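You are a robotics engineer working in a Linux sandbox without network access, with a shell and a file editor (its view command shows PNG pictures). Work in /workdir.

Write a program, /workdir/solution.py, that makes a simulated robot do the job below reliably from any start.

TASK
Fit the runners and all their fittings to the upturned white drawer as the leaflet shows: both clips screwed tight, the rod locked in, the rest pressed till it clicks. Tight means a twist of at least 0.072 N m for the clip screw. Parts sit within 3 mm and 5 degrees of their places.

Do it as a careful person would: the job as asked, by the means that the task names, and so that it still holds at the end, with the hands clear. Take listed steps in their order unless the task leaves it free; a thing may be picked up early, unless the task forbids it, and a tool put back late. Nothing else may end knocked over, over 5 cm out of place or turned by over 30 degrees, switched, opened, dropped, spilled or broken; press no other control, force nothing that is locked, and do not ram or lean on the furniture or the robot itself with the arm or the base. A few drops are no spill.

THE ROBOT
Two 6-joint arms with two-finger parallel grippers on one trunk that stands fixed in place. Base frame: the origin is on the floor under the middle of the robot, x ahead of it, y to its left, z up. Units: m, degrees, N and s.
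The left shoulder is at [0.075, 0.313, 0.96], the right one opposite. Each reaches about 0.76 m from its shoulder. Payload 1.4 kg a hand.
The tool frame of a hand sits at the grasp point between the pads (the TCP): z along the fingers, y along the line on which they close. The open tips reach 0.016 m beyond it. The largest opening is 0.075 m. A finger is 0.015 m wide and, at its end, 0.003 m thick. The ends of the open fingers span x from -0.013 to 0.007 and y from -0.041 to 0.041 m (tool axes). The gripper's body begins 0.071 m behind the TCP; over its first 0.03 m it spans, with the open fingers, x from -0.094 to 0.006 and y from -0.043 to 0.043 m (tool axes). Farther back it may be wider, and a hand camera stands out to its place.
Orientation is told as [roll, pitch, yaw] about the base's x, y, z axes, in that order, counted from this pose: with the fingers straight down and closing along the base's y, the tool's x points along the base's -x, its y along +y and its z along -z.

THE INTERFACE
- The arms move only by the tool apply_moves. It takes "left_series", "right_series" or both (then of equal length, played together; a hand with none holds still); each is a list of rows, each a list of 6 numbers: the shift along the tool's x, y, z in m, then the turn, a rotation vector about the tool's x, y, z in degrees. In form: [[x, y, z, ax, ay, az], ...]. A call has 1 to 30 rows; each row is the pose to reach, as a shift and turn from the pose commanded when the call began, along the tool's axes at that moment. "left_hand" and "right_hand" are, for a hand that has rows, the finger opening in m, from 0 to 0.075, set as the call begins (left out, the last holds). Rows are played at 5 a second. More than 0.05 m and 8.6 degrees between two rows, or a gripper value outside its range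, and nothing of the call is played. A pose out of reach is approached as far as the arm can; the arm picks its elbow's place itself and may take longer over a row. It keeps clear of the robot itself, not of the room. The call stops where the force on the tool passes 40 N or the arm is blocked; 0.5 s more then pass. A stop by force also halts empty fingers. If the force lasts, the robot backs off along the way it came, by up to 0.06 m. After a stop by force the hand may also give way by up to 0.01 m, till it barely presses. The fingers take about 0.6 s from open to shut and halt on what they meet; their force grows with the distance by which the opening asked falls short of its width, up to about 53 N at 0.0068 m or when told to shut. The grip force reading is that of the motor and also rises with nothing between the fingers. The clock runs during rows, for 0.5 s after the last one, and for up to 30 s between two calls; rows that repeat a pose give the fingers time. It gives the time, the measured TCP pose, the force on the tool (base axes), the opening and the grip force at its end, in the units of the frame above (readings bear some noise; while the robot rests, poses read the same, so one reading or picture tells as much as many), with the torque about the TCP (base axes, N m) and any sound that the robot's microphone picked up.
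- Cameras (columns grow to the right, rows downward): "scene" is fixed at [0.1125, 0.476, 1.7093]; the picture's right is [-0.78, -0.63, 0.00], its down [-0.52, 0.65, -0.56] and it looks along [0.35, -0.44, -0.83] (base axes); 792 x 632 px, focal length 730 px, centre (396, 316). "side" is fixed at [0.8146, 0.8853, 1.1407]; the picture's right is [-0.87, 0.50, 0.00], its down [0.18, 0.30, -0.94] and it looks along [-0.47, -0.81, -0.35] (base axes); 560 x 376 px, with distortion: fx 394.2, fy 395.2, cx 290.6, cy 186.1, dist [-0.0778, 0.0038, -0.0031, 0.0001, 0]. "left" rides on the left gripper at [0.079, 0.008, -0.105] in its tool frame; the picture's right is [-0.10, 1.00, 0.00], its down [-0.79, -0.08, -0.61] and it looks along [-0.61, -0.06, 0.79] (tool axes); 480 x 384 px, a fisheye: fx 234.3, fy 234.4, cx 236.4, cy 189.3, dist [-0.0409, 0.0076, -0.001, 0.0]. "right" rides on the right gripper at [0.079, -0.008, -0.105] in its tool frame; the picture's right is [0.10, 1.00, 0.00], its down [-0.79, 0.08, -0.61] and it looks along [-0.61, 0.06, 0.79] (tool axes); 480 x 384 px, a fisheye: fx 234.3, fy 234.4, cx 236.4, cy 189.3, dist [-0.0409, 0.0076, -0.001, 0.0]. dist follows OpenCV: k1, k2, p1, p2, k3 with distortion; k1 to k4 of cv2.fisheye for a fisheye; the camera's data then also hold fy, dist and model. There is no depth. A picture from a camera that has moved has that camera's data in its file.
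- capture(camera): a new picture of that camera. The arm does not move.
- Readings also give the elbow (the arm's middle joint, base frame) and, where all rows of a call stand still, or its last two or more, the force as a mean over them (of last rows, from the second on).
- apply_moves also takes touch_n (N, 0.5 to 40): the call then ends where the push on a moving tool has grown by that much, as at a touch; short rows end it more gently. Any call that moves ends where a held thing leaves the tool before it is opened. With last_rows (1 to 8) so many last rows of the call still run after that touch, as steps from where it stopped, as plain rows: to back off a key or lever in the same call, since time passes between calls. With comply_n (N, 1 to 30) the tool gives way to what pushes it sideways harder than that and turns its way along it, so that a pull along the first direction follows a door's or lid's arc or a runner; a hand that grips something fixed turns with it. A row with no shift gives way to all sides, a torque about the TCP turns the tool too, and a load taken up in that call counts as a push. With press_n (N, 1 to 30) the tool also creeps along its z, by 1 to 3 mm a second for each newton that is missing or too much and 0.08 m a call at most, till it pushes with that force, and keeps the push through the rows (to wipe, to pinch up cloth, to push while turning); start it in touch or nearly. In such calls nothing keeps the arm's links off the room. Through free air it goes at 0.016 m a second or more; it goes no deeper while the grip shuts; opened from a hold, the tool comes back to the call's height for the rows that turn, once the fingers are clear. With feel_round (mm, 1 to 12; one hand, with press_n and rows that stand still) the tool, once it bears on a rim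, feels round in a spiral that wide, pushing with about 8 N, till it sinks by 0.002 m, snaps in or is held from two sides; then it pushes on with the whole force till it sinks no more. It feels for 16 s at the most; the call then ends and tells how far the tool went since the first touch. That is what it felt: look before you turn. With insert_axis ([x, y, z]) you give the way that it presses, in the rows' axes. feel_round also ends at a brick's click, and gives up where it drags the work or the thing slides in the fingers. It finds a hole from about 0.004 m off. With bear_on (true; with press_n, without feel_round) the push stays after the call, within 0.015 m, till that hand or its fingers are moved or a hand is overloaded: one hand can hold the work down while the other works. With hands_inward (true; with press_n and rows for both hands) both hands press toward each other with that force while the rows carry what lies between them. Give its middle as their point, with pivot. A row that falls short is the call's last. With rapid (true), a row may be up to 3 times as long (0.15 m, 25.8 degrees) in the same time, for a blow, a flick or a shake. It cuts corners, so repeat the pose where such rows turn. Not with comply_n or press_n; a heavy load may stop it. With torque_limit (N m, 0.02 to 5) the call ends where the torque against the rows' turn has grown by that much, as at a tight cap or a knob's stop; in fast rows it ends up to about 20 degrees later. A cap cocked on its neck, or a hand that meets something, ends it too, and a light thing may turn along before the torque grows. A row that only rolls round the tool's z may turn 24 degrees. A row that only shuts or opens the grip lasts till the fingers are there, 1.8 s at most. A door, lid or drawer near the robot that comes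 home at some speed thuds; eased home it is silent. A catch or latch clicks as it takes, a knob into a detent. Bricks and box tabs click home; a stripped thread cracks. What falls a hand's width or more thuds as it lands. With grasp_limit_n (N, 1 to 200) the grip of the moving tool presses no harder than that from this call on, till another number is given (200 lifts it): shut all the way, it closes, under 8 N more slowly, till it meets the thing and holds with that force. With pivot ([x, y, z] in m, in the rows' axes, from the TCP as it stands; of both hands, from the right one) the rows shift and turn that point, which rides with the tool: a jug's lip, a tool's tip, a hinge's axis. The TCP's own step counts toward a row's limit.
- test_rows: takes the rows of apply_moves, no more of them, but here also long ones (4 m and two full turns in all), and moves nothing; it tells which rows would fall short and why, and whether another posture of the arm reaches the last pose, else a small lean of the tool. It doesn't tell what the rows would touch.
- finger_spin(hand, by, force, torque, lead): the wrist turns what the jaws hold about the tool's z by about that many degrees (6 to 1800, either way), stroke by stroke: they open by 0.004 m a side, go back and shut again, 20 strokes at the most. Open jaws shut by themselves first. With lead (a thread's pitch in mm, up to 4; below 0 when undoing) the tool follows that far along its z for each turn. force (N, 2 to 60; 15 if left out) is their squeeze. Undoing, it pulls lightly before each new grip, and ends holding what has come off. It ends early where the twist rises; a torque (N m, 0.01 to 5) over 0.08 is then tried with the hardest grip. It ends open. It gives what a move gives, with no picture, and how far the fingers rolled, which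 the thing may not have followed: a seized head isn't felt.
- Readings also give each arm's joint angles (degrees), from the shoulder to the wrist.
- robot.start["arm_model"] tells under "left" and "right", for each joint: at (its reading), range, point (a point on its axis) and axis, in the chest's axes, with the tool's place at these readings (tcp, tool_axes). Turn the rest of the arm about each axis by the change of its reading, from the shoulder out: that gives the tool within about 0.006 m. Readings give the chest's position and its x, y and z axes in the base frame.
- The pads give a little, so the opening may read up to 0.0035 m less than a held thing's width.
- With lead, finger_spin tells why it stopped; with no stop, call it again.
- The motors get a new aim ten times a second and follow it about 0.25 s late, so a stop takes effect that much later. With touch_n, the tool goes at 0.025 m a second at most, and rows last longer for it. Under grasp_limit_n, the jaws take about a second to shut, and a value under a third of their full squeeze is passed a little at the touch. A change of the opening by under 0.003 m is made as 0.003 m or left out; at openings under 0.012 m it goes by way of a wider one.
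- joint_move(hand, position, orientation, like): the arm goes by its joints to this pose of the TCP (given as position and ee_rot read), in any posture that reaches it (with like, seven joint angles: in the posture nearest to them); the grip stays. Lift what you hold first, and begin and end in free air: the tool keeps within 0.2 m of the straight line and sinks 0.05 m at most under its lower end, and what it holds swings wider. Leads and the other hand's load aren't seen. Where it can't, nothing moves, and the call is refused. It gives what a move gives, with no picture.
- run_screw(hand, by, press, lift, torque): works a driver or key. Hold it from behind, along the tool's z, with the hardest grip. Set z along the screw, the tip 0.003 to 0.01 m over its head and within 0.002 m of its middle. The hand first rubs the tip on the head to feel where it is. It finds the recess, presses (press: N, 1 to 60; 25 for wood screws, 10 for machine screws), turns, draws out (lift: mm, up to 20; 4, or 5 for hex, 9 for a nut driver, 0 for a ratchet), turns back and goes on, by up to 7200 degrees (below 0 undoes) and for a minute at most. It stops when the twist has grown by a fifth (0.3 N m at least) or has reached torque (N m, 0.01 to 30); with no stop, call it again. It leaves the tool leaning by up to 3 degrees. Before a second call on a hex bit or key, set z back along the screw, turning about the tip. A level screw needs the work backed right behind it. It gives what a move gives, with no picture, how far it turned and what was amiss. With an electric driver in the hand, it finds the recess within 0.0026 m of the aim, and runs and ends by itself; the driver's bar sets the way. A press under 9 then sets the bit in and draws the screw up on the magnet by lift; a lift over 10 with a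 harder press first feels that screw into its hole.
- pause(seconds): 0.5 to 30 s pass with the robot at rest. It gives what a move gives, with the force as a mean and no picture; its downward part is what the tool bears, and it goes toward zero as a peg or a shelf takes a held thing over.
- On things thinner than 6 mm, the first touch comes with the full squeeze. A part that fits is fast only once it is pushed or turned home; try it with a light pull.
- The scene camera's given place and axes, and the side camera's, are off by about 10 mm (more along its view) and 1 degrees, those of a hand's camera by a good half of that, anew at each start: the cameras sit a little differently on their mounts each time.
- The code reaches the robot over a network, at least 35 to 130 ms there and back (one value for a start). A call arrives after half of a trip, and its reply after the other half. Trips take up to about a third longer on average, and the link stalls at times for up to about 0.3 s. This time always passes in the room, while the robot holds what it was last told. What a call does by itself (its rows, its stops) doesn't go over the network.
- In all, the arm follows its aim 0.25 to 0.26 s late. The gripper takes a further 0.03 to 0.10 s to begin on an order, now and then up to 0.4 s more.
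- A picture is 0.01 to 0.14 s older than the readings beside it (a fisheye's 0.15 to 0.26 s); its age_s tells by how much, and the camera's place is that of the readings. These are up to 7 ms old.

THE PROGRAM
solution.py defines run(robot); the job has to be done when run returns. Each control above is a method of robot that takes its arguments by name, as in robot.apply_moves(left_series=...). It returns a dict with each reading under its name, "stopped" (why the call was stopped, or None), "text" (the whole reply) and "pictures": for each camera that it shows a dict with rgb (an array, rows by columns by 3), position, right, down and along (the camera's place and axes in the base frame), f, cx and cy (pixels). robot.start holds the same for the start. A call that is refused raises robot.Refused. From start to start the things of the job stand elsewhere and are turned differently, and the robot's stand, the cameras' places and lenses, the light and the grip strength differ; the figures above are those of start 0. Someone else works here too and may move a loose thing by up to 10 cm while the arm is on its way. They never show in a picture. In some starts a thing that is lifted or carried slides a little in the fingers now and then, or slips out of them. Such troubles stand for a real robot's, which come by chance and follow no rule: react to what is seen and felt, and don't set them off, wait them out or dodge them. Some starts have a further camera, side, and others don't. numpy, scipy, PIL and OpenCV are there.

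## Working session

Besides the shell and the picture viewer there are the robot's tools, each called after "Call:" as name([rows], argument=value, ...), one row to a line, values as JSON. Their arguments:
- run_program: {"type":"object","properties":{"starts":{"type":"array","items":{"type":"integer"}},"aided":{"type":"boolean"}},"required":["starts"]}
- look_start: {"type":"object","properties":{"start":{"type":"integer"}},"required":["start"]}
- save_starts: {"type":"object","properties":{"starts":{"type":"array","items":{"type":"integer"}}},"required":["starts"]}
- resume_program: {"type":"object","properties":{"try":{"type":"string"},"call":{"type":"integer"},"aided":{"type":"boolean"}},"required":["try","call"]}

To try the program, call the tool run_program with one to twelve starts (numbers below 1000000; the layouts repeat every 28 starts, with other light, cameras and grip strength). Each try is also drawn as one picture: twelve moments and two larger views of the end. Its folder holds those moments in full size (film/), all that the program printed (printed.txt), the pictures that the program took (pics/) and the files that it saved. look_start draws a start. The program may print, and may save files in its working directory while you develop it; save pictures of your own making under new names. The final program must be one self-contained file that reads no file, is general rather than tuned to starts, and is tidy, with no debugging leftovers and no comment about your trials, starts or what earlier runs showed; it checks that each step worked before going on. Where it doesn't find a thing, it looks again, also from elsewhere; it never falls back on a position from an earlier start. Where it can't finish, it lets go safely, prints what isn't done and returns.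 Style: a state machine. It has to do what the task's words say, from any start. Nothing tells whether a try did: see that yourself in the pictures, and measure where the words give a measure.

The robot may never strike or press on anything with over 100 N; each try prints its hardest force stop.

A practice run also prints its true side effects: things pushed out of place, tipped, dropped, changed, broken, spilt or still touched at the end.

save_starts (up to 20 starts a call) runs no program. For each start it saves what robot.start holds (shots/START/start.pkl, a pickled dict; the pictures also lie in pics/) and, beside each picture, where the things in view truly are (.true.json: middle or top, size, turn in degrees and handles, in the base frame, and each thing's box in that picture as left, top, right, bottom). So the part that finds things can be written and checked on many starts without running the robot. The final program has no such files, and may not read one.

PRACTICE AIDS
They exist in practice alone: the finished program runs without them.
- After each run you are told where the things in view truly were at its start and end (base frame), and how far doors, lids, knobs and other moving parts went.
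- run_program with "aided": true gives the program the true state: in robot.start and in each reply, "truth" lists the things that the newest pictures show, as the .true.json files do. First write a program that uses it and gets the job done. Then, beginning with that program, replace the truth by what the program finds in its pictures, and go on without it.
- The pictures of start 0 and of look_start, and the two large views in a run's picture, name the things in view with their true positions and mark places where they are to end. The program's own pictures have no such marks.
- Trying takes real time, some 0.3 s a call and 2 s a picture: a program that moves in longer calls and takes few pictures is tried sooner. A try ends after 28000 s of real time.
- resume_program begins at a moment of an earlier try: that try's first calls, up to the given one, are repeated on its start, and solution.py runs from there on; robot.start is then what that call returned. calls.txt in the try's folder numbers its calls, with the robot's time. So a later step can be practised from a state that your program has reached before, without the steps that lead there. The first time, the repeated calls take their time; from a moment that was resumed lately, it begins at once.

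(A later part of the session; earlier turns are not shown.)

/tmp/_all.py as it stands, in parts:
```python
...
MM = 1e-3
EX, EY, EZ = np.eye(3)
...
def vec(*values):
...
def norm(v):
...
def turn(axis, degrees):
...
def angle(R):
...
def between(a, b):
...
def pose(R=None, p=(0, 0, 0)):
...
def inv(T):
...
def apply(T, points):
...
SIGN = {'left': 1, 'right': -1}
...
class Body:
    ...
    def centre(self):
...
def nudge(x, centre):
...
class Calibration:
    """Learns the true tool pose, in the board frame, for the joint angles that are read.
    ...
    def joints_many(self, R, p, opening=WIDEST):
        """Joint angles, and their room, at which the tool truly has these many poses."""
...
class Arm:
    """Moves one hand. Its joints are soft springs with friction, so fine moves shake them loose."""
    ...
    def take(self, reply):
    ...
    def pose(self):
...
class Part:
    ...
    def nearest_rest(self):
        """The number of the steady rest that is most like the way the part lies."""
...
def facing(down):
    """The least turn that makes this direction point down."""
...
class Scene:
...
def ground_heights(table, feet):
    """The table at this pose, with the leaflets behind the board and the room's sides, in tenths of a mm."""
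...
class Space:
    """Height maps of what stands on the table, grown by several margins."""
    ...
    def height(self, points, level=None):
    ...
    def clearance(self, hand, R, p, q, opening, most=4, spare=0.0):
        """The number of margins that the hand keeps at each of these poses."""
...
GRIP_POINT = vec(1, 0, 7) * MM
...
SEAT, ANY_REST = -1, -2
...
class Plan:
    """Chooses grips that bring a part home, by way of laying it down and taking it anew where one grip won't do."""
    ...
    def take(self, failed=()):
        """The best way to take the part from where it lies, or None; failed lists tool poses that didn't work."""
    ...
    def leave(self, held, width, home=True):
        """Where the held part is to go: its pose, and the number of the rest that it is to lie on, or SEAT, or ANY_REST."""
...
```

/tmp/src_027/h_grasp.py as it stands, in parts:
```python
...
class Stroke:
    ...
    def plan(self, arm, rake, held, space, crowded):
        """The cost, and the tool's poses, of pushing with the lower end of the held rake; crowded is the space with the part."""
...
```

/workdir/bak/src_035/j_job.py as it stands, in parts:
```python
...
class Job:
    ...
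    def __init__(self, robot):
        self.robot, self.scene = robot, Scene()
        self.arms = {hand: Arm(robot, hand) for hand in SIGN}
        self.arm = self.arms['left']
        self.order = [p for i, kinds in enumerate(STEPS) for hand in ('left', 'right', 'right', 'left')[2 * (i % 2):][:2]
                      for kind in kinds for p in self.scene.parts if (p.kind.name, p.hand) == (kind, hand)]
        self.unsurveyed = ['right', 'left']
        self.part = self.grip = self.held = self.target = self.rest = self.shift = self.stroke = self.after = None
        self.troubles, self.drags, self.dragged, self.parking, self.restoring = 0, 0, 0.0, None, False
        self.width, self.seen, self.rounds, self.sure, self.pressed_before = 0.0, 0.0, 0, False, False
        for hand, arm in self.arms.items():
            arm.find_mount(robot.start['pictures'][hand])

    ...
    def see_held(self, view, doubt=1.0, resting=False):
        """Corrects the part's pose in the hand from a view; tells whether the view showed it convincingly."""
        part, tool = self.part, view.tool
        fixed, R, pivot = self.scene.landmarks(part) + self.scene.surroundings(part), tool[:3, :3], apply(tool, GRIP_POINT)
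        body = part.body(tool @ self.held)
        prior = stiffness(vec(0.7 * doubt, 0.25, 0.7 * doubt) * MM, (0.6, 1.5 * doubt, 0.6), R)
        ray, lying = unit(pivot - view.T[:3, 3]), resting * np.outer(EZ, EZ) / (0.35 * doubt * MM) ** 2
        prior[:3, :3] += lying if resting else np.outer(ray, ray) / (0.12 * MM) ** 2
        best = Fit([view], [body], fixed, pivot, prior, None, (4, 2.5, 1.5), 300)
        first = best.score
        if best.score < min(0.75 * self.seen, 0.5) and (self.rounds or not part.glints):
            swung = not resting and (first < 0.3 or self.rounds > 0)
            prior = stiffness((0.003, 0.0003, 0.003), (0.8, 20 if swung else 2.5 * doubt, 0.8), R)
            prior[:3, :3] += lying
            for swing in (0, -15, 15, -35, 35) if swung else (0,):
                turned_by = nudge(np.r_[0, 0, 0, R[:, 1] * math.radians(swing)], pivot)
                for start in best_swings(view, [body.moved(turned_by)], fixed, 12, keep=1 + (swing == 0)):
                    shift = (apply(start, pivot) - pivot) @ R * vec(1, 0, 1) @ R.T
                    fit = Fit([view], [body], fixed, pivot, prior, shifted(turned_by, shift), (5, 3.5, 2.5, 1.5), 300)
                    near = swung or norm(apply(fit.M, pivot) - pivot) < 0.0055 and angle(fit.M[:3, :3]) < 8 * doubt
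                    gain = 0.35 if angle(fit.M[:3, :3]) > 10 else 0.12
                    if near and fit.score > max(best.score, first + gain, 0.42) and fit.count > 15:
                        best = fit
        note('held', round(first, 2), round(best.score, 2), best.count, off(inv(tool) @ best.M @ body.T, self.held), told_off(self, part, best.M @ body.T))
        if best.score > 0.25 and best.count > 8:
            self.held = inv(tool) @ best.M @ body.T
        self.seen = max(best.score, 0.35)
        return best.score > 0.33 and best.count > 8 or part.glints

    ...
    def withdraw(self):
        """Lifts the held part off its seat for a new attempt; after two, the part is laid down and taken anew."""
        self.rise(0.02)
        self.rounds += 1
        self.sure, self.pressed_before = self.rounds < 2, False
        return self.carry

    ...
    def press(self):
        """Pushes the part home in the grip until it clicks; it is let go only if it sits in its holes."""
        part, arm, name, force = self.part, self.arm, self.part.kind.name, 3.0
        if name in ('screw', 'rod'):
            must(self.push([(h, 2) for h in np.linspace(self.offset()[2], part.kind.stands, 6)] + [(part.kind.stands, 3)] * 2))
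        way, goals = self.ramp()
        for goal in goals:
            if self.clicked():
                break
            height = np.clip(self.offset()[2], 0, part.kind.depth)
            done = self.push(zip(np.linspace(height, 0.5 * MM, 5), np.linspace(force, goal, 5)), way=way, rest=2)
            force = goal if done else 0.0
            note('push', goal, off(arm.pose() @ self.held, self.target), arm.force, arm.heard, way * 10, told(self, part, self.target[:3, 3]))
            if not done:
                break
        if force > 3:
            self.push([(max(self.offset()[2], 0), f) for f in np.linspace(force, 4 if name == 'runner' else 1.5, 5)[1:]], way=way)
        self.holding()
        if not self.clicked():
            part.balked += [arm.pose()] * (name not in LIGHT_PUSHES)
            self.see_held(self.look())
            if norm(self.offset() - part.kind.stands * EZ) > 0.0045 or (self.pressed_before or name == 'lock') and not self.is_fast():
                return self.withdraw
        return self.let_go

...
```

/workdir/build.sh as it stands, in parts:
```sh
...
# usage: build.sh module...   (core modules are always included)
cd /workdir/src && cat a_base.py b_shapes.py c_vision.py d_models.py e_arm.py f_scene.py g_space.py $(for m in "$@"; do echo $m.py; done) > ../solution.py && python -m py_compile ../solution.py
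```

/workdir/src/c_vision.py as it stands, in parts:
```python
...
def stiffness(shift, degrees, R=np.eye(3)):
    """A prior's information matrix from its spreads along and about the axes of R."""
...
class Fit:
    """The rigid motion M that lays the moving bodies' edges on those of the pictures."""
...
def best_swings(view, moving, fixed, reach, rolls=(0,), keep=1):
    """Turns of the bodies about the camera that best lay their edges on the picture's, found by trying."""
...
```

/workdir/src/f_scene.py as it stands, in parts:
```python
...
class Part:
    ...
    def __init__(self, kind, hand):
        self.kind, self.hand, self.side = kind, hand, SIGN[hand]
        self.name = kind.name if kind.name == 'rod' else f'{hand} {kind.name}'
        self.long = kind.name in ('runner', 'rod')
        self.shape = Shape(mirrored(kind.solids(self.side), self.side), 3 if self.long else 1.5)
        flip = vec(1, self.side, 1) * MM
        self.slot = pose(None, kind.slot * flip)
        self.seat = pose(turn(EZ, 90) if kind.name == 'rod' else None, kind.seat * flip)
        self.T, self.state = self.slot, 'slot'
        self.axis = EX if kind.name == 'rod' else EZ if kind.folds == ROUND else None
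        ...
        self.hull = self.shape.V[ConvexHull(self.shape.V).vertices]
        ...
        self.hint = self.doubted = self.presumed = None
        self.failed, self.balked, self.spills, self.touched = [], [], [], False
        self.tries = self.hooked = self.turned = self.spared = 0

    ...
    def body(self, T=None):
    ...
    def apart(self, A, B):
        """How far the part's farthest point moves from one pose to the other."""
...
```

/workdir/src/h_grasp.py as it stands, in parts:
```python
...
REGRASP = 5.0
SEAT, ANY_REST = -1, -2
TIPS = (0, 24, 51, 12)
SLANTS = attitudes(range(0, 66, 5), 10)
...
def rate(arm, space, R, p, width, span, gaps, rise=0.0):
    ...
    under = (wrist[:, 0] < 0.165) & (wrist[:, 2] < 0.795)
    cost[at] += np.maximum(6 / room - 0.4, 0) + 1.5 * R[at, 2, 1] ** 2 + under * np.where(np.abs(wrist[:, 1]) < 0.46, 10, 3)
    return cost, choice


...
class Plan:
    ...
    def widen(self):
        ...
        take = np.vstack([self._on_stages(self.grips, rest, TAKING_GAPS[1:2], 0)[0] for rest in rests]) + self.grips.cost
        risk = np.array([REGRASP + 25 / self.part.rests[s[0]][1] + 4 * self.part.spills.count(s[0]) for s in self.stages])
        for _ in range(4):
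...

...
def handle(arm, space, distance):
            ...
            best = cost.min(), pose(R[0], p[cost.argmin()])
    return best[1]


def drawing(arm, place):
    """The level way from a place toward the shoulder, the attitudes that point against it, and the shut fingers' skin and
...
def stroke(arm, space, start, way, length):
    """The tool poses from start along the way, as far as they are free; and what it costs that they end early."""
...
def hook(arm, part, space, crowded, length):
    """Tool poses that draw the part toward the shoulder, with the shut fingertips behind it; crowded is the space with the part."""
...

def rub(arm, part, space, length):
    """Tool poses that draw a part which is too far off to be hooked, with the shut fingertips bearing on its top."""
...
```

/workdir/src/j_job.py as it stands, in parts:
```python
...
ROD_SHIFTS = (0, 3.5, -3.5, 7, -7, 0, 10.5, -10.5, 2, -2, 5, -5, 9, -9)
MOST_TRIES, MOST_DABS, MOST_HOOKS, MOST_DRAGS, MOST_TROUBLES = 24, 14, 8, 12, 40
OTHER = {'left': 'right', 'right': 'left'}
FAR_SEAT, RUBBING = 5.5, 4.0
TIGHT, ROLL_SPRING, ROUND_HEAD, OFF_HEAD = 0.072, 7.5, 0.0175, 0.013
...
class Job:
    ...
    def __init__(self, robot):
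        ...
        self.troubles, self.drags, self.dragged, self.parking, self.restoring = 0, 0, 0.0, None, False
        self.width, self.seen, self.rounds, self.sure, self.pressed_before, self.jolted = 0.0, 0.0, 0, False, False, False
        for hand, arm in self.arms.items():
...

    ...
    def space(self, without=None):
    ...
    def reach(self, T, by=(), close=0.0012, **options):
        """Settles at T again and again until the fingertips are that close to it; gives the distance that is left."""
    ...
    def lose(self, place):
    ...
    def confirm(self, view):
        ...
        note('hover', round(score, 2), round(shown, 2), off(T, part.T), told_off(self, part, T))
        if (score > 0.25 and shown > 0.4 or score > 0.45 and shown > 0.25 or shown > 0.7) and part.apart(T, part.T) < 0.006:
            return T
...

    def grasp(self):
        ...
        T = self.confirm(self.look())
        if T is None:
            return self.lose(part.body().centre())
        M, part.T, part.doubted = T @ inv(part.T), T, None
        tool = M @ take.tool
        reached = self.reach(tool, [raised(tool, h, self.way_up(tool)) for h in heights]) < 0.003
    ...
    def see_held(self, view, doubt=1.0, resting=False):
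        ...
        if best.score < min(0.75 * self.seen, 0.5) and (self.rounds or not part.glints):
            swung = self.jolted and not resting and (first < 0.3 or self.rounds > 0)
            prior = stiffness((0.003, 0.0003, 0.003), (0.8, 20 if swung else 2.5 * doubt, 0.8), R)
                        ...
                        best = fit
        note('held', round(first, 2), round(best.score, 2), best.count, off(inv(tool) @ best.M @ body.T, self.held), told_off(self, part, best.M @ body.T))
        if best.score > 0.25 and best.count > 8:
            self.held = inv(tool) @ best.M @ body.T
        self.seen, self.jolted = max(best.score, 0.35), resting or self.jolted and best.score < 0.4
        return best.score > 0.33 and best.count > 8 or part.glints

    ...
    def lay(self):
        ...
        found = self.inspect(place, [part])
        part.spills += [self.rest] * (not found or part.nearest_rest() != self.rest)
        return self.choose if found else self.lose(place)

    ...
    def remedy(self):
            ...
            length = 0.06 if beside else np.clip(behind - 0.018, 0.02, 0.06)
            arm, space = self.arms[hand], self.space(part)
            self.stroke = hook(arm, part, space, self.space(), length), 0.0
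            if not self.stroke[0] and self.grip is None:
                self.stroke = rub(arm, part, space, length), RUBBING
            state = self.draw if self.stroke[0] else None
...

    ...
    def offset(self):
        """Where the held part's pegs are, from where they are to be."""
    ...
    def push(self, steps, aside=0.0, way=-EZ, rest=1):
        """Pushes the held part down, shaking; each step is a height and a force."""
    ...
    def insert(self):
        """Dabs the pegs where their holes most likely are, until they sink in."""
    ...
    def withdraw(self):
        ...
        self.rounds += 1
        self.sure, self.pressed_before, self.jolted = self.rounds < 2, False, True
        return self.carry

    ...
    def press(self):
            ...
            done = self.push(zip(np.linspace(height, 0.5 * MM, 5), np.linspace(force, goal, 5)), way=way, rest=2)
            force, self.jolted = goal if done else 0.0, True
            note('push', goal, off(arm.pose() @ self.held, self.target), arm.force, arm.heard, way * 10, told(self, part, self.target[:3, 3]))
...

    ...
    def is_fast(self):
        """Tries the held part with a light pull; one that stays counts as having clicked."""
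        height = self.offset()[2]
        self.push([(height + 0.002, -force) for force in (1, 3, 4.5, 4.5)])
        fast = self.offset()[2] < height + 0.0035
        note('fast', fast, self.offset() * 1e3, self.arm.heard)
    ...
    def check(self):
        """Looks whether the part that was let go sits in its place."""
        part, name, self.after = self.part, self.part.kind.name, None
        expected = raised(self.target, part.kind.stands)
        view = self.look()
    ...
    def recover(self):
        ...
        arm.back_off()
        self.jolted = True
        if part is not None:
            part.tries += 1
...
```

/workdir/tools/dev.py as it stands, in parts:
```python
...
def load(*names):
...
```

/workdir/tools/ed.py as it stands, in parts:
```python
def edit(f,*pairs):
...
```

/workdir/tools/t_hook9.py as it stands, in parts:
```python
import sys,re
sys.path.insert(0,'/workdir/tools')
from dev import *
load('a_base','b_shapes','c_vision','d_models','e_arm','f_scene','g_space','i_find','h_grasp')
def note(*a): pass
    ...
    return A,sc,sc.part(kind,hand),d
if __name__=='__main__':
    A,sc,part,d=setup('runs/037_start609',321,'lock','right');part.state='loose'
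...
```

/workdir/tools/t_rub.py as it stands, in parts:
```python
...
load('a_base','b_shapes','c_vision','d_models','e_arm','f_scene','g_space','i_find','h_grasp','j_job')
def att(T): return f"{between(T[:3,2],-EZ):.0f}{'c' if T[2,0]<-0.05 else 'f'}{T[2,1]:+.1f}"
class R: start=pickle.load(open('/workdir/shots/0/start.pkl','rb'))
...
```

```bash
cd /workdir && awk '{t=$1+0; if (match($0,/t=[0-9]+/)) t=substr($0,RSTART+2,RLENGTH-2)+0; if (t>=1034 && t<=1960) print}' runs/037_start603/log.txt | grep -E "take|leave|laid|==|TROUBLE" | cut -c1-130 | head -75; sed -n 251,277p src/h_grasp.py
```

```text
 1034 == left runner loose 0 #478 [207.4 367.3 12.8] tilt 90
 1034 take L 0.0/45.7 w22 o36 lean10c cz-0.0 tip [-1.7 7.7 10.9] c [-0.0 -0.0 -1.0] 
 1066 leave (4 lean9c cz0.0 [-24.4 239.6 31.0] tilt 90)
 1082 laid [-31.8 230.1 31.3] TRUE([-31.0 229.0 31.0] 73 90)
 1088 == left runner loose 1 #502 [-31.0 229.2 31.3] tilt 90
 1088 take L -0.1/45.5 w22 o36 lean10c cz0.0 tip [-1.7 3.7 10.9] c [-0.0 -0.0 -1.0] 
 1116 leave (4 lean10c cz-0.0 [-24.4 239.6 31.0] tilt 90)
 1128 laid [-31.4 229.8 31.3] TRUE([-31.0 228.0 31.0] 69 90)
 1134 == left runner loose 2 #525 [-31.5 228.4 31.6] tilt 90
 1134 take L -0.1/45.5 w22 o36 lean10c cz0.0 tip [-1.7 3.7 10.9] c [-0.0 -0.0 -1.0] 
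 1159 leave (4 lean10c cz-0.0 [-24.4 239.6 31.0] tilt 90)
 1171 laid [-31.8 230.2 31.3] TRUE([-31.0 229.0 31.0] 68 90)
 1177 == left runner loose 3 #546 [-31.1 229.0 31.4] tilt 90
 1177 take L -0.1/45.5 w22 o36 lean10c cz0.0 tip [-1.7 3.7 10.9] c [-0.0 -0.0 -1.0] 
 1205 leave (4 lean10c cz-0.0 [-24.4 239.6 31.0] tilt 90)
 1217 laid [-31.6 228.8 31.0] TRUE([-30.0 228.0 31.0] 72 90)
 1223 == left runner loose 4 #569 [-30.5 228.7 30.7] tilt 90
 1223 take L -0.1/45.5 w22 o36 lean10c cz-0.0 tip [-1.7 3.7 10.9] c [-0.0 -0.0 -1.0] 
 1252 leave (4 lean10c cz-0.0 [-24.4 239.6 31.0] tilt 90)
 1264 laid [-31.5 229.4 31.2] TRUE([-31.0 228.0 31.0] 68 90)
 1270 == left runner loose 5 #592 [-30.9 228.2 31.2] tilt 90
 1270 take L -0.1/45.5 w22 o36 lean10c cz0.0 tip [-1.7 3.7 10.9] c [-0.0 -0.0 -1.0] 
 1294 leave (4 lean10c cz-0.0 [-24.4 239.6 31.0] tilt 90)
 1306 laid [-31.1 229.8 31.3] TRUE([-31.0 228.0 31.0] 68 90)
 1312 == left runner loose 6 #613 [-30.8 229.0 31.9] tilt 90
 1312 take L -0.1/45.5 w22 o36 lean10c cz0.0 tip [-1.7 3.7 10.9] c [-0.0 -0.0 -1.0] 
 1339 leave (4 lean10c cz-0.0 [-24.4 239.6 31.0] tilt 90)
 1351 laid [-31.2 229.5 31.5] TRUE([-31.0 229.0 31.0] 68 90)
 1357 == left runner loose 7 #635 [-30.9 229.3 31.4] tilt 90
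 1357 take L -0.1/45.5 w22 o36 lean10c cz-0.0 tip [-1.7 3.7 10.9] c [-0.0 -0.0 -1.0] 
 1385 leave (4 lean10c cz-0.0 [-24.4 239.6 31.0] tilt 90)
 1397 laid [-30.9 229.0 31.5] TRUE([-30.0 229.0 31.0] 73 90)
 1403 == left runner loose 8 #658 [-30.5 228.9 31.6] tilt 90
 1403 take L -0.1/45.5 w22 o36 lean10c cz0.0 tip [-1.7 3.7 10.9] c [-0.0 -0.0 -1.0] 
 1430 leave (4 lean10c cz-0.0 [-24.4 239.6 31.0] tilt 90)
 1442 laid [-33.1 230.4 31.3] TRUE([-32.0 229.0 31.0] 68 90)
 1448 == left runner loose 9 #680 [-32.5 229.6 30.6] tilt 90
 1448 take L -0.1/45.5 w22 o36 lean10c cz0.0 tip [-1.7 3.7 10.9] c [-0.0 -0.0 -1.0] 
 1476 leave (4 lean10c cz-0.0 [-24.4 239.6 31.0] tilt 90)
 1489 laid [-31.5 229.1 31.3] TRUE([-31.0 228.0 31.0] 67 90)
 1494 == left runner loose 10 #703 [-31.1 228.5 30.5] tilt 90
 1494 take L -0.1/45.5 w22 o36 lean10c cz-0.0 tip [-1.7 3.7 10.9] c [-0.0 -0.0 -1.0] 
 1523 leave (4 lean10c cz-0.0 [-24.4 239.6 31.0] tilt 90)
 1536 laid [-32.8 229.8 31.2] TRUE([-32.0 229.0 31.0] 68 90)
 1541 == left runner loose 11 #726 [-32.2 229.5 31.8] tilt 90
 1541 take L -0.1/45.5 w22 o36 lean10c cz0.0 tip [-1.7 3.7 10.9] c [-0.0 -0.0 -1.0] 
 1578 == left runner lost 12 #742 [-32.7 229.7 31.5] tilt 90
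 1586 == left runner loose 13 #748 [-32.1 229.5 30.7] tilt 90
 1586 take L 2.2/47.9 w22 o36 lean30c cz0.0 tip [-28.5 -9.1 10.9] c [-0.0 -0.0 -1.0] 
 1606 leave (1 lean75c cz1.0 [-11.6 547.8 41.2] tilt 162)
 1624 laid [-11.1 546.8 26.1] TRUE([-3.0 541.0 12.0] -60 146)
 1635 == left runner loose 14 #767 [-2.8 540.9 11.5] tilt 146
 1635 take L 0.5/19.0 w26 o40 lean35c cz0.6 tip [-1.7 0.0 11.3] c [0.0 1.0 0.0] 
 1654 leave (0 lean60c cz0.9 [-14.9 536.6 23.7] tilt 120)
 1671 laid [-10.0 548.2 12.9] TRUE([-4.0 554.0 12.0] -121 146)
 1682 == left runner lost 15 #787 [-10.0 548.2 12.9] tilt 119
 1691 == left runner loose 16 #793 [-4.5 554.4 11.3] tilt 148
 1691 take L 0.7/23.1 w26 o40 lean33c cz-0.5 tip [27.3 0.0 11.3] c [-0.0 -1.0 -0.0] 
 1712 leave (0 lean61c cz-0.9 [-30.0 239.7 41.7] tilt 120)
 1731 laid [-30.8 226.4 31.4] TRUE([-28.0 219.0 30.0] 89 146)
 1738 == left runner loose 17 #812 [-28.9 219.4 30.0] tilt 148
 1738 take L 0.7/25.6 w26 o40 lean43c cz-0.5 tip [28.5 0.0 7.2] c [-0.0 -1.0 -0.0] 
 1760 leave (1 lean43c cz-0.5 [40.0 506.2 25.4] tilt 147)
 1775 laid [39.3 501.5 11.7] TRUE([40.0 500.0 12.0] 90 146)
 1780 == left runner loose 18 #832 [40.3 500.4 12.2] tilt 148
 1780 take L 0.9/17.9 w26 o40 lean43c cz-0.5 tip [-48.5 0.0 10.5] c [-0.0 -1.0 -0.0] 
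 1802 leave (1 lean44c cz-0.5 [-13.1 550.4 25.4] tilt 147)
 1816 laid [-10.2 544.7 12.0] TRUE([-10.0 545.0 12.0] 120 146)
 1823 == left runner loose 19 #851 [-10.4 544.8 11.1] tilt 148
 1823 take L 1.7/10.2 w22 o36 lean60c cz0.8 tip [2.3 8.7 10.9] c [-0.0 -0.0 -1.0] 
 1844 leave (3 lean57c cz-0.8 [-30.0 236.2 27.0] tilt 35)
 1870 laid [-28.8 226.6 39.5] TRUE([-27.0 232.0 38.0] -90 22)
 1876 == left runner loose 20 #874 [-27.4 232.0 36.7] tilt 20
 1876 take L 0.4/0.9 w26 o40 lean22f cz0.3 tip [0.3 0.0 16.8] c [0.0 1.0 0.0] 
 1905 leave (-1 lean10f cz-0.0 [5.0 114.0 85.0] tilt 0)
        cost = cost[:, member] + flat - np.minimum(flat[first][member], np.minimum(cost[:, member], 4))
        cost += 8 * (tip > 0 and self.part.rests[rest][1] < 20)
        np.minimum.at(costs, (np.arange(len(stages))[:, None], g), cost)
        return costs, [frame @ pose(R[i], p[i]) for frame, i in zip(frames, cost.argmin(1))]

    def _places(self, side):
        """The middles of the stages on one side: on the drawer, on the board and on the table."""
        return [apply(self.space.table, vec(x, y * side, 0)) if y > 0.43 else vec(x, y * side, (BOARD_TOP if y > 0.15 else FLOOR_TOP) * MM)
                for x, y in STAGES]

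    def _find_stages(self):
        """Flat free places where the part can lie: the rest, a frame on the ground and the part's pose."""
        part, space, self.stages, places = self.part, self.space, [], 0
        for at in self._places(part.side):
            before = len(self.stages)
            if places == 4 or abs(at[1]) < 0.15 and list(PAINTS)[main_paint(part)] in ('ivory', 'steel', 'grey'):
                continue
            for rest, (down, margin) in enumerate(part.rests):
                for yaw in range(0, 360 * (margin > 9), 30):
                    frame, R = pose(turn(EZ, yaw), at), facing(down)
                    T = frame @ pose(R, -R @ part.balance - EZ * (R[2] @ (part.hull - part.balance).T).min())
                    points = apply(T, part.shape.points[::5])
                    if np.abs(space.height(points, 5) - HEADROOM[5] * MM - at[2]).max() < 0.002:
                        self.stages.append((rest, frame, T))
            places += len(self.stages) > before
        self.stages.sort(key=lambda s: s[0])
```

```bash
cd /workdir && cat > tools/t_chain.py <<'E'
"""t_chain.py kind hand x y: chains of regrasps from each rest, with noise in the grip"""
import sys,re
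sys.path.insert(0,'/workdir/tools')
from dev import *
load('a_base','b_shapes','c_vision','d_models','e_arm','f_scene','g_space','i_find','h_grasp')
def note(*a): pass
def att(T): return f"{between(T[:3,2],-EZ):.0f}{'c' if T[2,0]<-0.05 else 'f'}{T[2,1]:+.1f}"
def mk(hand,bx,by):
    A=Arm.__new__(Arm);A.hand,A.side=hand,SIGN[hand];A.calibration=Calibration(hand,pose(None,(bx,by,0.72)));A.shunned=[];return A
def chain_(A,sc,part,rng,verbose=False):
    out=[];part.spills=[];part.lays=[]
    for step in range(9):
        part.state='loose';plan=Plan(A,part,Space(sc,part));t=plan.take([])
        if t is None: return out+['NONE']
        held=nudge(np.r_[rng.normal(size=3)*vec(0.8,0.2,0.8)*MM,np.radians(rng.normal(size=3)*vec(0.4,1,0.4))],GRIP_POINT)@t.held
        was=part.nearest_rest();T,rest=plan.leave(held,t.width,not t.rough)
        out.append(f"{t.cost:.0f}{'R'*t.rough}>{'SEAT' if rest==SEAT else rest}({att(T@inv(held))})")
        if verbose: print([ (r,round(min([v for v,s in zip(plan.values,plan.stages) if s[0]==r],default=-1),1)) for r in range(len(part.rests))] if plan.stages else '')
        if rest==SEAT: return out
        if rest>=0:
            down=part.rests[rest][0];d=max(part.twins@down,key=lambda d:-(T[:3,:3]@d)[2])
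        else:
            part.T=T;rest=part.nearest_rest();d=max(part.twins@part.rests[rest][0],key=lambda d:-(T[:3,:3]@d)[2])
        c=apply(T,part.balance);R=facing(T[:3,:3]@d)@T[:3,:3];R=turn(EZ,rng.normal()*4)@R
        ground=Space(sc,part).height(c);part.T=pose(R,vec(c[0],c[1],ground)-R@part.balance-EZ*(R[2]@(part.hull-part.balance).T).min())
        if 'AFTER' in globals(): AFTER(part,was,rest,t)
    return out+['LOOP']
if __name__=='__main__':
    kind,hand,bx,by=sys.argv[1],sys.argv[2],float(sys.argv[3]),float(sys.argv[4]);A=mk(hand,bx,by);sc=Scene();sc.feet={h:(0.29,0) for h in SIGN};sc.ground=ground_heights(sc.table.T,sc.feet)
    order=['clip','screw','lever','wheel','runner','damper','buffer','bearing','rod','lock']
    for p in sc.parts:
        if order.index(p.kind.name)<order.index(kind) or p.kind.name==kind and p.hand!=hand: p.T,p.state=p.seat,'home'
    part=sc.part(kind,hand);rng=np.random.default_rng(1)
    print([(i,round(between(d,-EZ)),np.round(d,1).tolist(),round(m)) for i,(d,m) in enumerate(part.rests)])
    for i,(down,m) in enumerate(part.rests):
        if m<9: continue
        for k in range(int(sys.argv[5]) if len(sys.argv)>5 else 2):
            R=turn(EZ,rng.uniform(0,360))@facing(down);c=vec(-0.03,0.24*SIGN[hand],0.018) if part.long else vec(-0.09,0.3*SIGN[hand],0.018)
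            part.T=pose(R,c-R@part.balance-EZ*(R[2]@(part.hull-part.balance).T).min());t=time.time()
            if part.long: R=turn(EZ,90+rng.normal()*15+180*k)@facing(down);part.T=pose(R,c-R@part.balance-EZ*(R[2]@(part.hull-part.balance).T).min())
            print(i,' '.join(chain_(A,sc,part,rng,k==0 and i==4)),f'[{time.time()-t:.0f}s]',flush=True)
E
export OMP_NUM_THREADS=1; timeout 400 python tools/t_chain.py runner left 0.353 -0.015 2
```

```text
[(0, 90, [0.0, -1.0, 0.0], 39), (1, 147, [0.0, -0.5, 0.8], 18), (2, 44, [0.0, 0.7, -0.7], 5), (3, 23, [-0.0, -0.4, -0.9], 26), (4, 90, [-0.0, 1.0, -0.0], 41)]
0 8>3(49f-0.8) 1>SEAT(10f-0.0) [1s]
0 8>3(49f-0.8) 1>SEAT(10f-0.0) [1s]
1 19>0(61f+0.9) 8>3(49f-0.8) 1>SEAT(10f+0.0) [1s]
1 18>1(43c-0.5) 10>3(50f-0.8) 1>SEAT(11f-0.0) [1s]
3 1>SEAT(9f-0.0) [0s]
3 1>SEAT(20c-0.0) [0s]
[(0, np.float64(14.4)), (1, np.float64(16.4)), (2, -1), (3, np.float64(7.0)), (4, np.float64(51.2))]
[(0, np.float64(14.4)), (1, np.float64(16.4)), (2, -1), (3, np.float64(7.0)), (4, np.float64(51.2))]
[(0, np.float64(14.4)), (1, np.float64(16.4)), (2, -1), (3, np.float64(7.0)), (4, np.float64(51.2))]

4 45>1(72c+0.9) 19>0(66c+0.9) 10>3(56c+0.8) 3>SEAT(10c-0.0) [2s]
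4 46>1(73c-0.9) 19>0(62c-0.9) 8>3(49f-0.8) 1>SEAT(10f-0.0) [2s]
```

```bash
cd /workdir && cp -r src bak/src_037 && python - <<'E'
import sys; sys.path.insert(0,'tools')
from ed import edit
edit('h_grasp.py',
("TIPS = (0, 24, 51, 12)","TIPS = (0, 24, 51, 12, 66)"),
("""    cost[at] += np.maximum(6 / room - 0.4, 0) + 1.5""","""    cost[at] += 5 * np.maximum(sum(np.exp(-((q - goal) ** 2).sum(1) / 0.15) for goal in arm.shunned) - 0.9, 0)
    cost[at] += np.maximum(6 / room - 0.4, 0) + 1.5"""),
("""risk = np.array([REGRASP + 25 / self.part.rests[s[0]][1] + 4 * self.part.spills.count(s[0]) for s in self.stages])""",
 """risk = np.array([REGRASP + 25 / self.part.rests[s[0]][1] + 4 * max(self.part.lays.count(s[0]) - 1, 0) for s in self.stages])"""),
(("def rub(arm, part, space, length):","    return best[1]\n\x00"),"") if 0 else ("def rub(arm, part, space, length):","def rub_old(arm, part, space, length):"))
s=open('src/h_grasp.py').read();s=s[:s.index('def rub_old')]
s+='''def rub(arm, part, space, crowded):
    """Tool poses that draw a part which is too far off to be hooked a short way; the shut fingers bear on it as far back as they reach."""
    middle = apply(part.T, part.balance) * vec(1, 1, 0)
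    way, R, skin, tips = drawing(arm, middle)
    for behind in np.arange(part.shape.radius + 0.008, -0.004, -0.002):
        p = middle - behind * way - tips
        lift = (crowded.height(skin + p[:, None]) - skin[..., 2] - p[:, 2:]).max(1)
        p[:, 2] += lift
        q, room = arm.calibration.joints_many(R, p, 0.0)
        at = np.flatnonzero((room > 1) & (lift > 0.004))
        at = at[space.clearance(arm.hand, R[at], p[at] - 0.002 * EZ, q[at], 0.0, 2) > 1] if len(at) else at
        for i in at[np.argsort(lift[at] / 0.002 + 6 / room[at])][:20]:
            poses, more = stroke(arm, space, pose(R[i], p[i]), way, max(behind, 0.012))
            if np.isfinite(more):
                return poses
    return []
'''
open('src/h_grasp.py','w').write(s)
edit('f_scene.py',("self.failed, self.balked, self.spills, self.touched","self.failed, self.balked, self.lays, self.touched"))
edit('j_job.py',
("MOST_TRIES, MOST_DABS, MOST_HOOKS, MOST_DRAGS, MOST_TROUBLES = 24, 14, 8, 12, 40","MOST_TRIES, MOST_DABS, MOST_HOOKS, MOST_DRAGS, MOST_TROUBLES = 40, 14, 12, 14, 50"),
("FAR_SEAT, RUBBING = 5.5, 4.0","FAR_SEAT, RUBBING = 5.5, 3.0"),
("        self.width, self.seen, self.rounds, self.sure, self.pressed_before, self.jolted = 0.0, 0.0, 0, False, False, False","        self.width, self.seen, self.rounds, self.sure, self.pressed_before = 0.0, 0.0, 0, False, False"),
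(("            swung = self.jolted and not resting","        note('held'"),"""            slipped = doubt * (2 if first < 0.15 else 1)
            prior = stiffness((0.003, 0.0003, 0.003), (0.8, 2.5 * slipped, 0.8), R)
            prior[:3, :3] += lying
            for start in best_swings(view, [body], fixed, 12, keep=2):
                shift = (apply(start, pivot) - pivot) @ R * vec(1, 0, 1) @ R.T
                fit = Fit([view], [body], fixed, pivot, prior, pose(None, shift), (5, 3.5, 2.5, 1.5), 300)
                near = norm(apply(fit.M, pivot) - pivot) < 0.0055 and angle(fit.M[:3, :3]) < 5 + 3 * doubt + 5 * (slipped - doubt)
                if near and fit.score > max(best.score, first + 0.12, 0.42) and fit.count > 15:
                    best = fit
"""),
("        self.seen, self.jolted = max(best.score, 0.35), resting or self.jolted and best.score < 0.4","        self.seen = max(best.score, 0.35)"),
("        self.sure, self.pressed_before, self.jolted = self.rounds < 2, False, True","""        self.sure, self.pressed_before = self.rounds < 2, False
        self.part.balked += [self.arm.pose()] * (not self.sure and self.part.tries > 4)"""),
("            force, self.jolted = goal if done else 0.0, True","            force = goal if done else 0.0"),
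("        self.jolted = True\n",""),
("""        part.spills += [self.rest] * (not found or part.nearest_rest() != self.rest)""","""        part.lays += [self.rest] * (1 if found and part.nearest_rest() == self.rest else 2)"""),
("""            arm, space = self.arms[hand], self.space(part)
            self.stroke = hook(arm, part, space, self.space(), length), 0.0
            if not self.stroke[0] and self.grip is None:
                self.stroke = rub(arm, part, space, length), RUBBING""","""            arm, space, crowded = self.arms[hand], self.space(part), self.space()
            self.stroke = hook(arm, part, space, crowded, length), 0.0
            if not self.stroke[0] and (self.grip is None or part.failed):
                self.stroke = rub(arm, part, space, crowded), RUBBING"""),
("""        if (score > 0.25 and shown > 0.4 or score > 0.45 and shown > 0.25 or shown > 0.7) and part.apart(T, part.T) < 0.006:""",
"""        likely = score > 0.25 and shown > 0.4 or score > 0.45 and (shown > 0.25 or part.state == 'set') or shown > 0.7
        if likely and part.apart(T, part.T) < 0.006:"""),
("""        if T is None:
            return self.lose(part.body().centre())
        M, part.T""","""        if T is None:
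            part.presumed = part.T if part.state == 'set' else None
            return self.lose(part.body().centre())
        M, part.T"""),
("""        height = self.offset()[2]
        self.push([(height + 0.002, -force) for force in (1, 3, 4.5, 4.5)])
        fast = self.offset()[2] < height + 0.0035""","""        height = self.offset()[2]
        pulled = not self.arm.adrift and self.push([(height + 0.002, -force) for force in (1, 3, 4.5, 4.5)])
        fast = pulled and self.offset()[2] < height + 0.0035"""),
("""        part, name, self.after = self.part, self.part.kind.name, None
""","""        part, name, self.after, self.arm.shunned = self.part, self.part.kind.name, None, []
"""),
)
E
cat tools/ed.py; sed -n '/def see_held/,/def holding/p' src/j_job.py; grep -n "def best_swings" -A22 src/c_vision.py; grep -n "spills\|jolted" src/*.py
```

```text
def edit(f,*pairs):
    s=open('/workdir/src/'+f).read()
    for a,b in pairs:
        if isinstance(a,tuple):
            i=s.index(a[0]);j=s.index(a[1],i) if a[1] else len(s);s=s[:i]+b+s[j:]
        else:
            assert s.count(a)==1,(f,a,s.count(a));s=s.replace(a,b)
    open('/workdir/src/'+f,'w').write(s)
    def see_held(self, view, doubt=1.0, resting=False):
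        """Corrects the part's pose in the hand from a view; tells whether the view showed it convincingly."""
        part, tool = self.part, view.tool
        fixed, R, pivot = self.scene.landmarks(part) + self.scene.surroundings(part), tool[:3, :3], apply(tool, GRIP_POINT)
        body = part.body(tool @ self.held)
        prior = stiffness(vec(0.7 * doubt, 0.25, 0.7 * doubt) * MM, (0.6, 1.5 * doubt, 0.6), R)
        ray, lying = unit(pivot - view.T[:3, 3]), resting * np.outer(EZ, EZ) / (0.35 * doubt * MM) ** 2
        prior[:3, :3] += lying if resting else np.outer(ray, ray) / (0.12 * MM) ** 2
        best = Fit([view], [body], fixed, pivot, prior, None, (4, 2.5, 1.5), 300)
        first = best.score
        if best.score < min(0.75 * self.seen, 0.5) and (self.rounds or not part.glints):
            slipped = doubt * (2 if first < 0.15 else 1)
            prior = stiffness((0.003, 0.0003, 0.003), (0.8, 2.5 * slipped, 0.8), R)
            prior[:3, :3] += lying
            for start in best_swings(view, [body], fixed, 12, keep=2):
                shift = (apply(start, pivot) - pivot) @ R * vec(1, 0, 1) @ R.T
                fit = Fit([view], [body], fixed, pivot, prior, pose(None, shift), (5, 3.5, 2.5, 1.5), 300)
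                near = norm(apply(fit.M, pivot) - pivot) < 0.0055 and angle(fit.M[:3, :3]) < 5 + 3 * doubt + 5 * (slipped - doubt)
                if near and fit.score > max(best.score, first + 0.12, 0.42) and fit.count > 15:
                    best = fit
        note('held', round(first, 2), round(best.score, 2), best.count, off(inv(tool) @ best.M @ body.T, self.held), told_off(self, part, best.M @ body.T))
        if best.score > 0.25 and best.count > 8:
            self.held = inv(tool) @ best.M @ body.T
        self.seen = max(best.score, 0.35)
        return best.score > 0.33 and best.count > 8 or part.glints

    def holding(self):
227:def best_swings(view, moving, fixed, reach, rolls=(0,), keep=1):
228-    """Turns of the bodies about the camera that best lay their edges on the picture's, found by trying."""
229-    edges = Edges(view, moving, fixed + view.riders(), 250)
230-    if len(edges) < 8:
231-        return [np.eye(4)]
232-    s = np.arange(-reach, reach + 0.1, 2.0) / view.focal[0]
233-    grid = np.array([[a, b, math.radians(r)] for r in rolls for a in s for b in s])
234-    _, px, normal = edges.place(np.eye(4))
235-    eye, axes = view.T[:3, 3], view.T[:3, :3]
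236-    flow = np.stack([(edges.place(nudge(np.r_[0, 0, 0, 0.01 * axes[:, k]], eye))[1] - px) / 0.01 for k in range(3)], 1)
237-    pure = edges.response(px[:, None] + grid @ flow, normal, 1.4)[1]
238-    total = edges.weight @ (pure ** 2 / (pure ** 2 + (4.0 * view.gain.mean()) ** 2))
239-    swings = []
240-    for _ in range(keep):
241-        best = grid[total.argmax()]
242-        swings.append(nudge(np.r_[0, 0, 0, axes @ best], eye))
243-        total[np.abs(grid - best)[:, :2].max(1) < 5 / view.focal[0]] = -1
244-    return swings
245-
246-
247-def best_moves(view, moving, centre, prior):
248-    """Some motions of the bodies that lay their edges on the picture's, found by trying ever nearer to the best ones."""
249-    edges, rng = Edges(view, moving, [], 120), np.random.default_rng(0)
```

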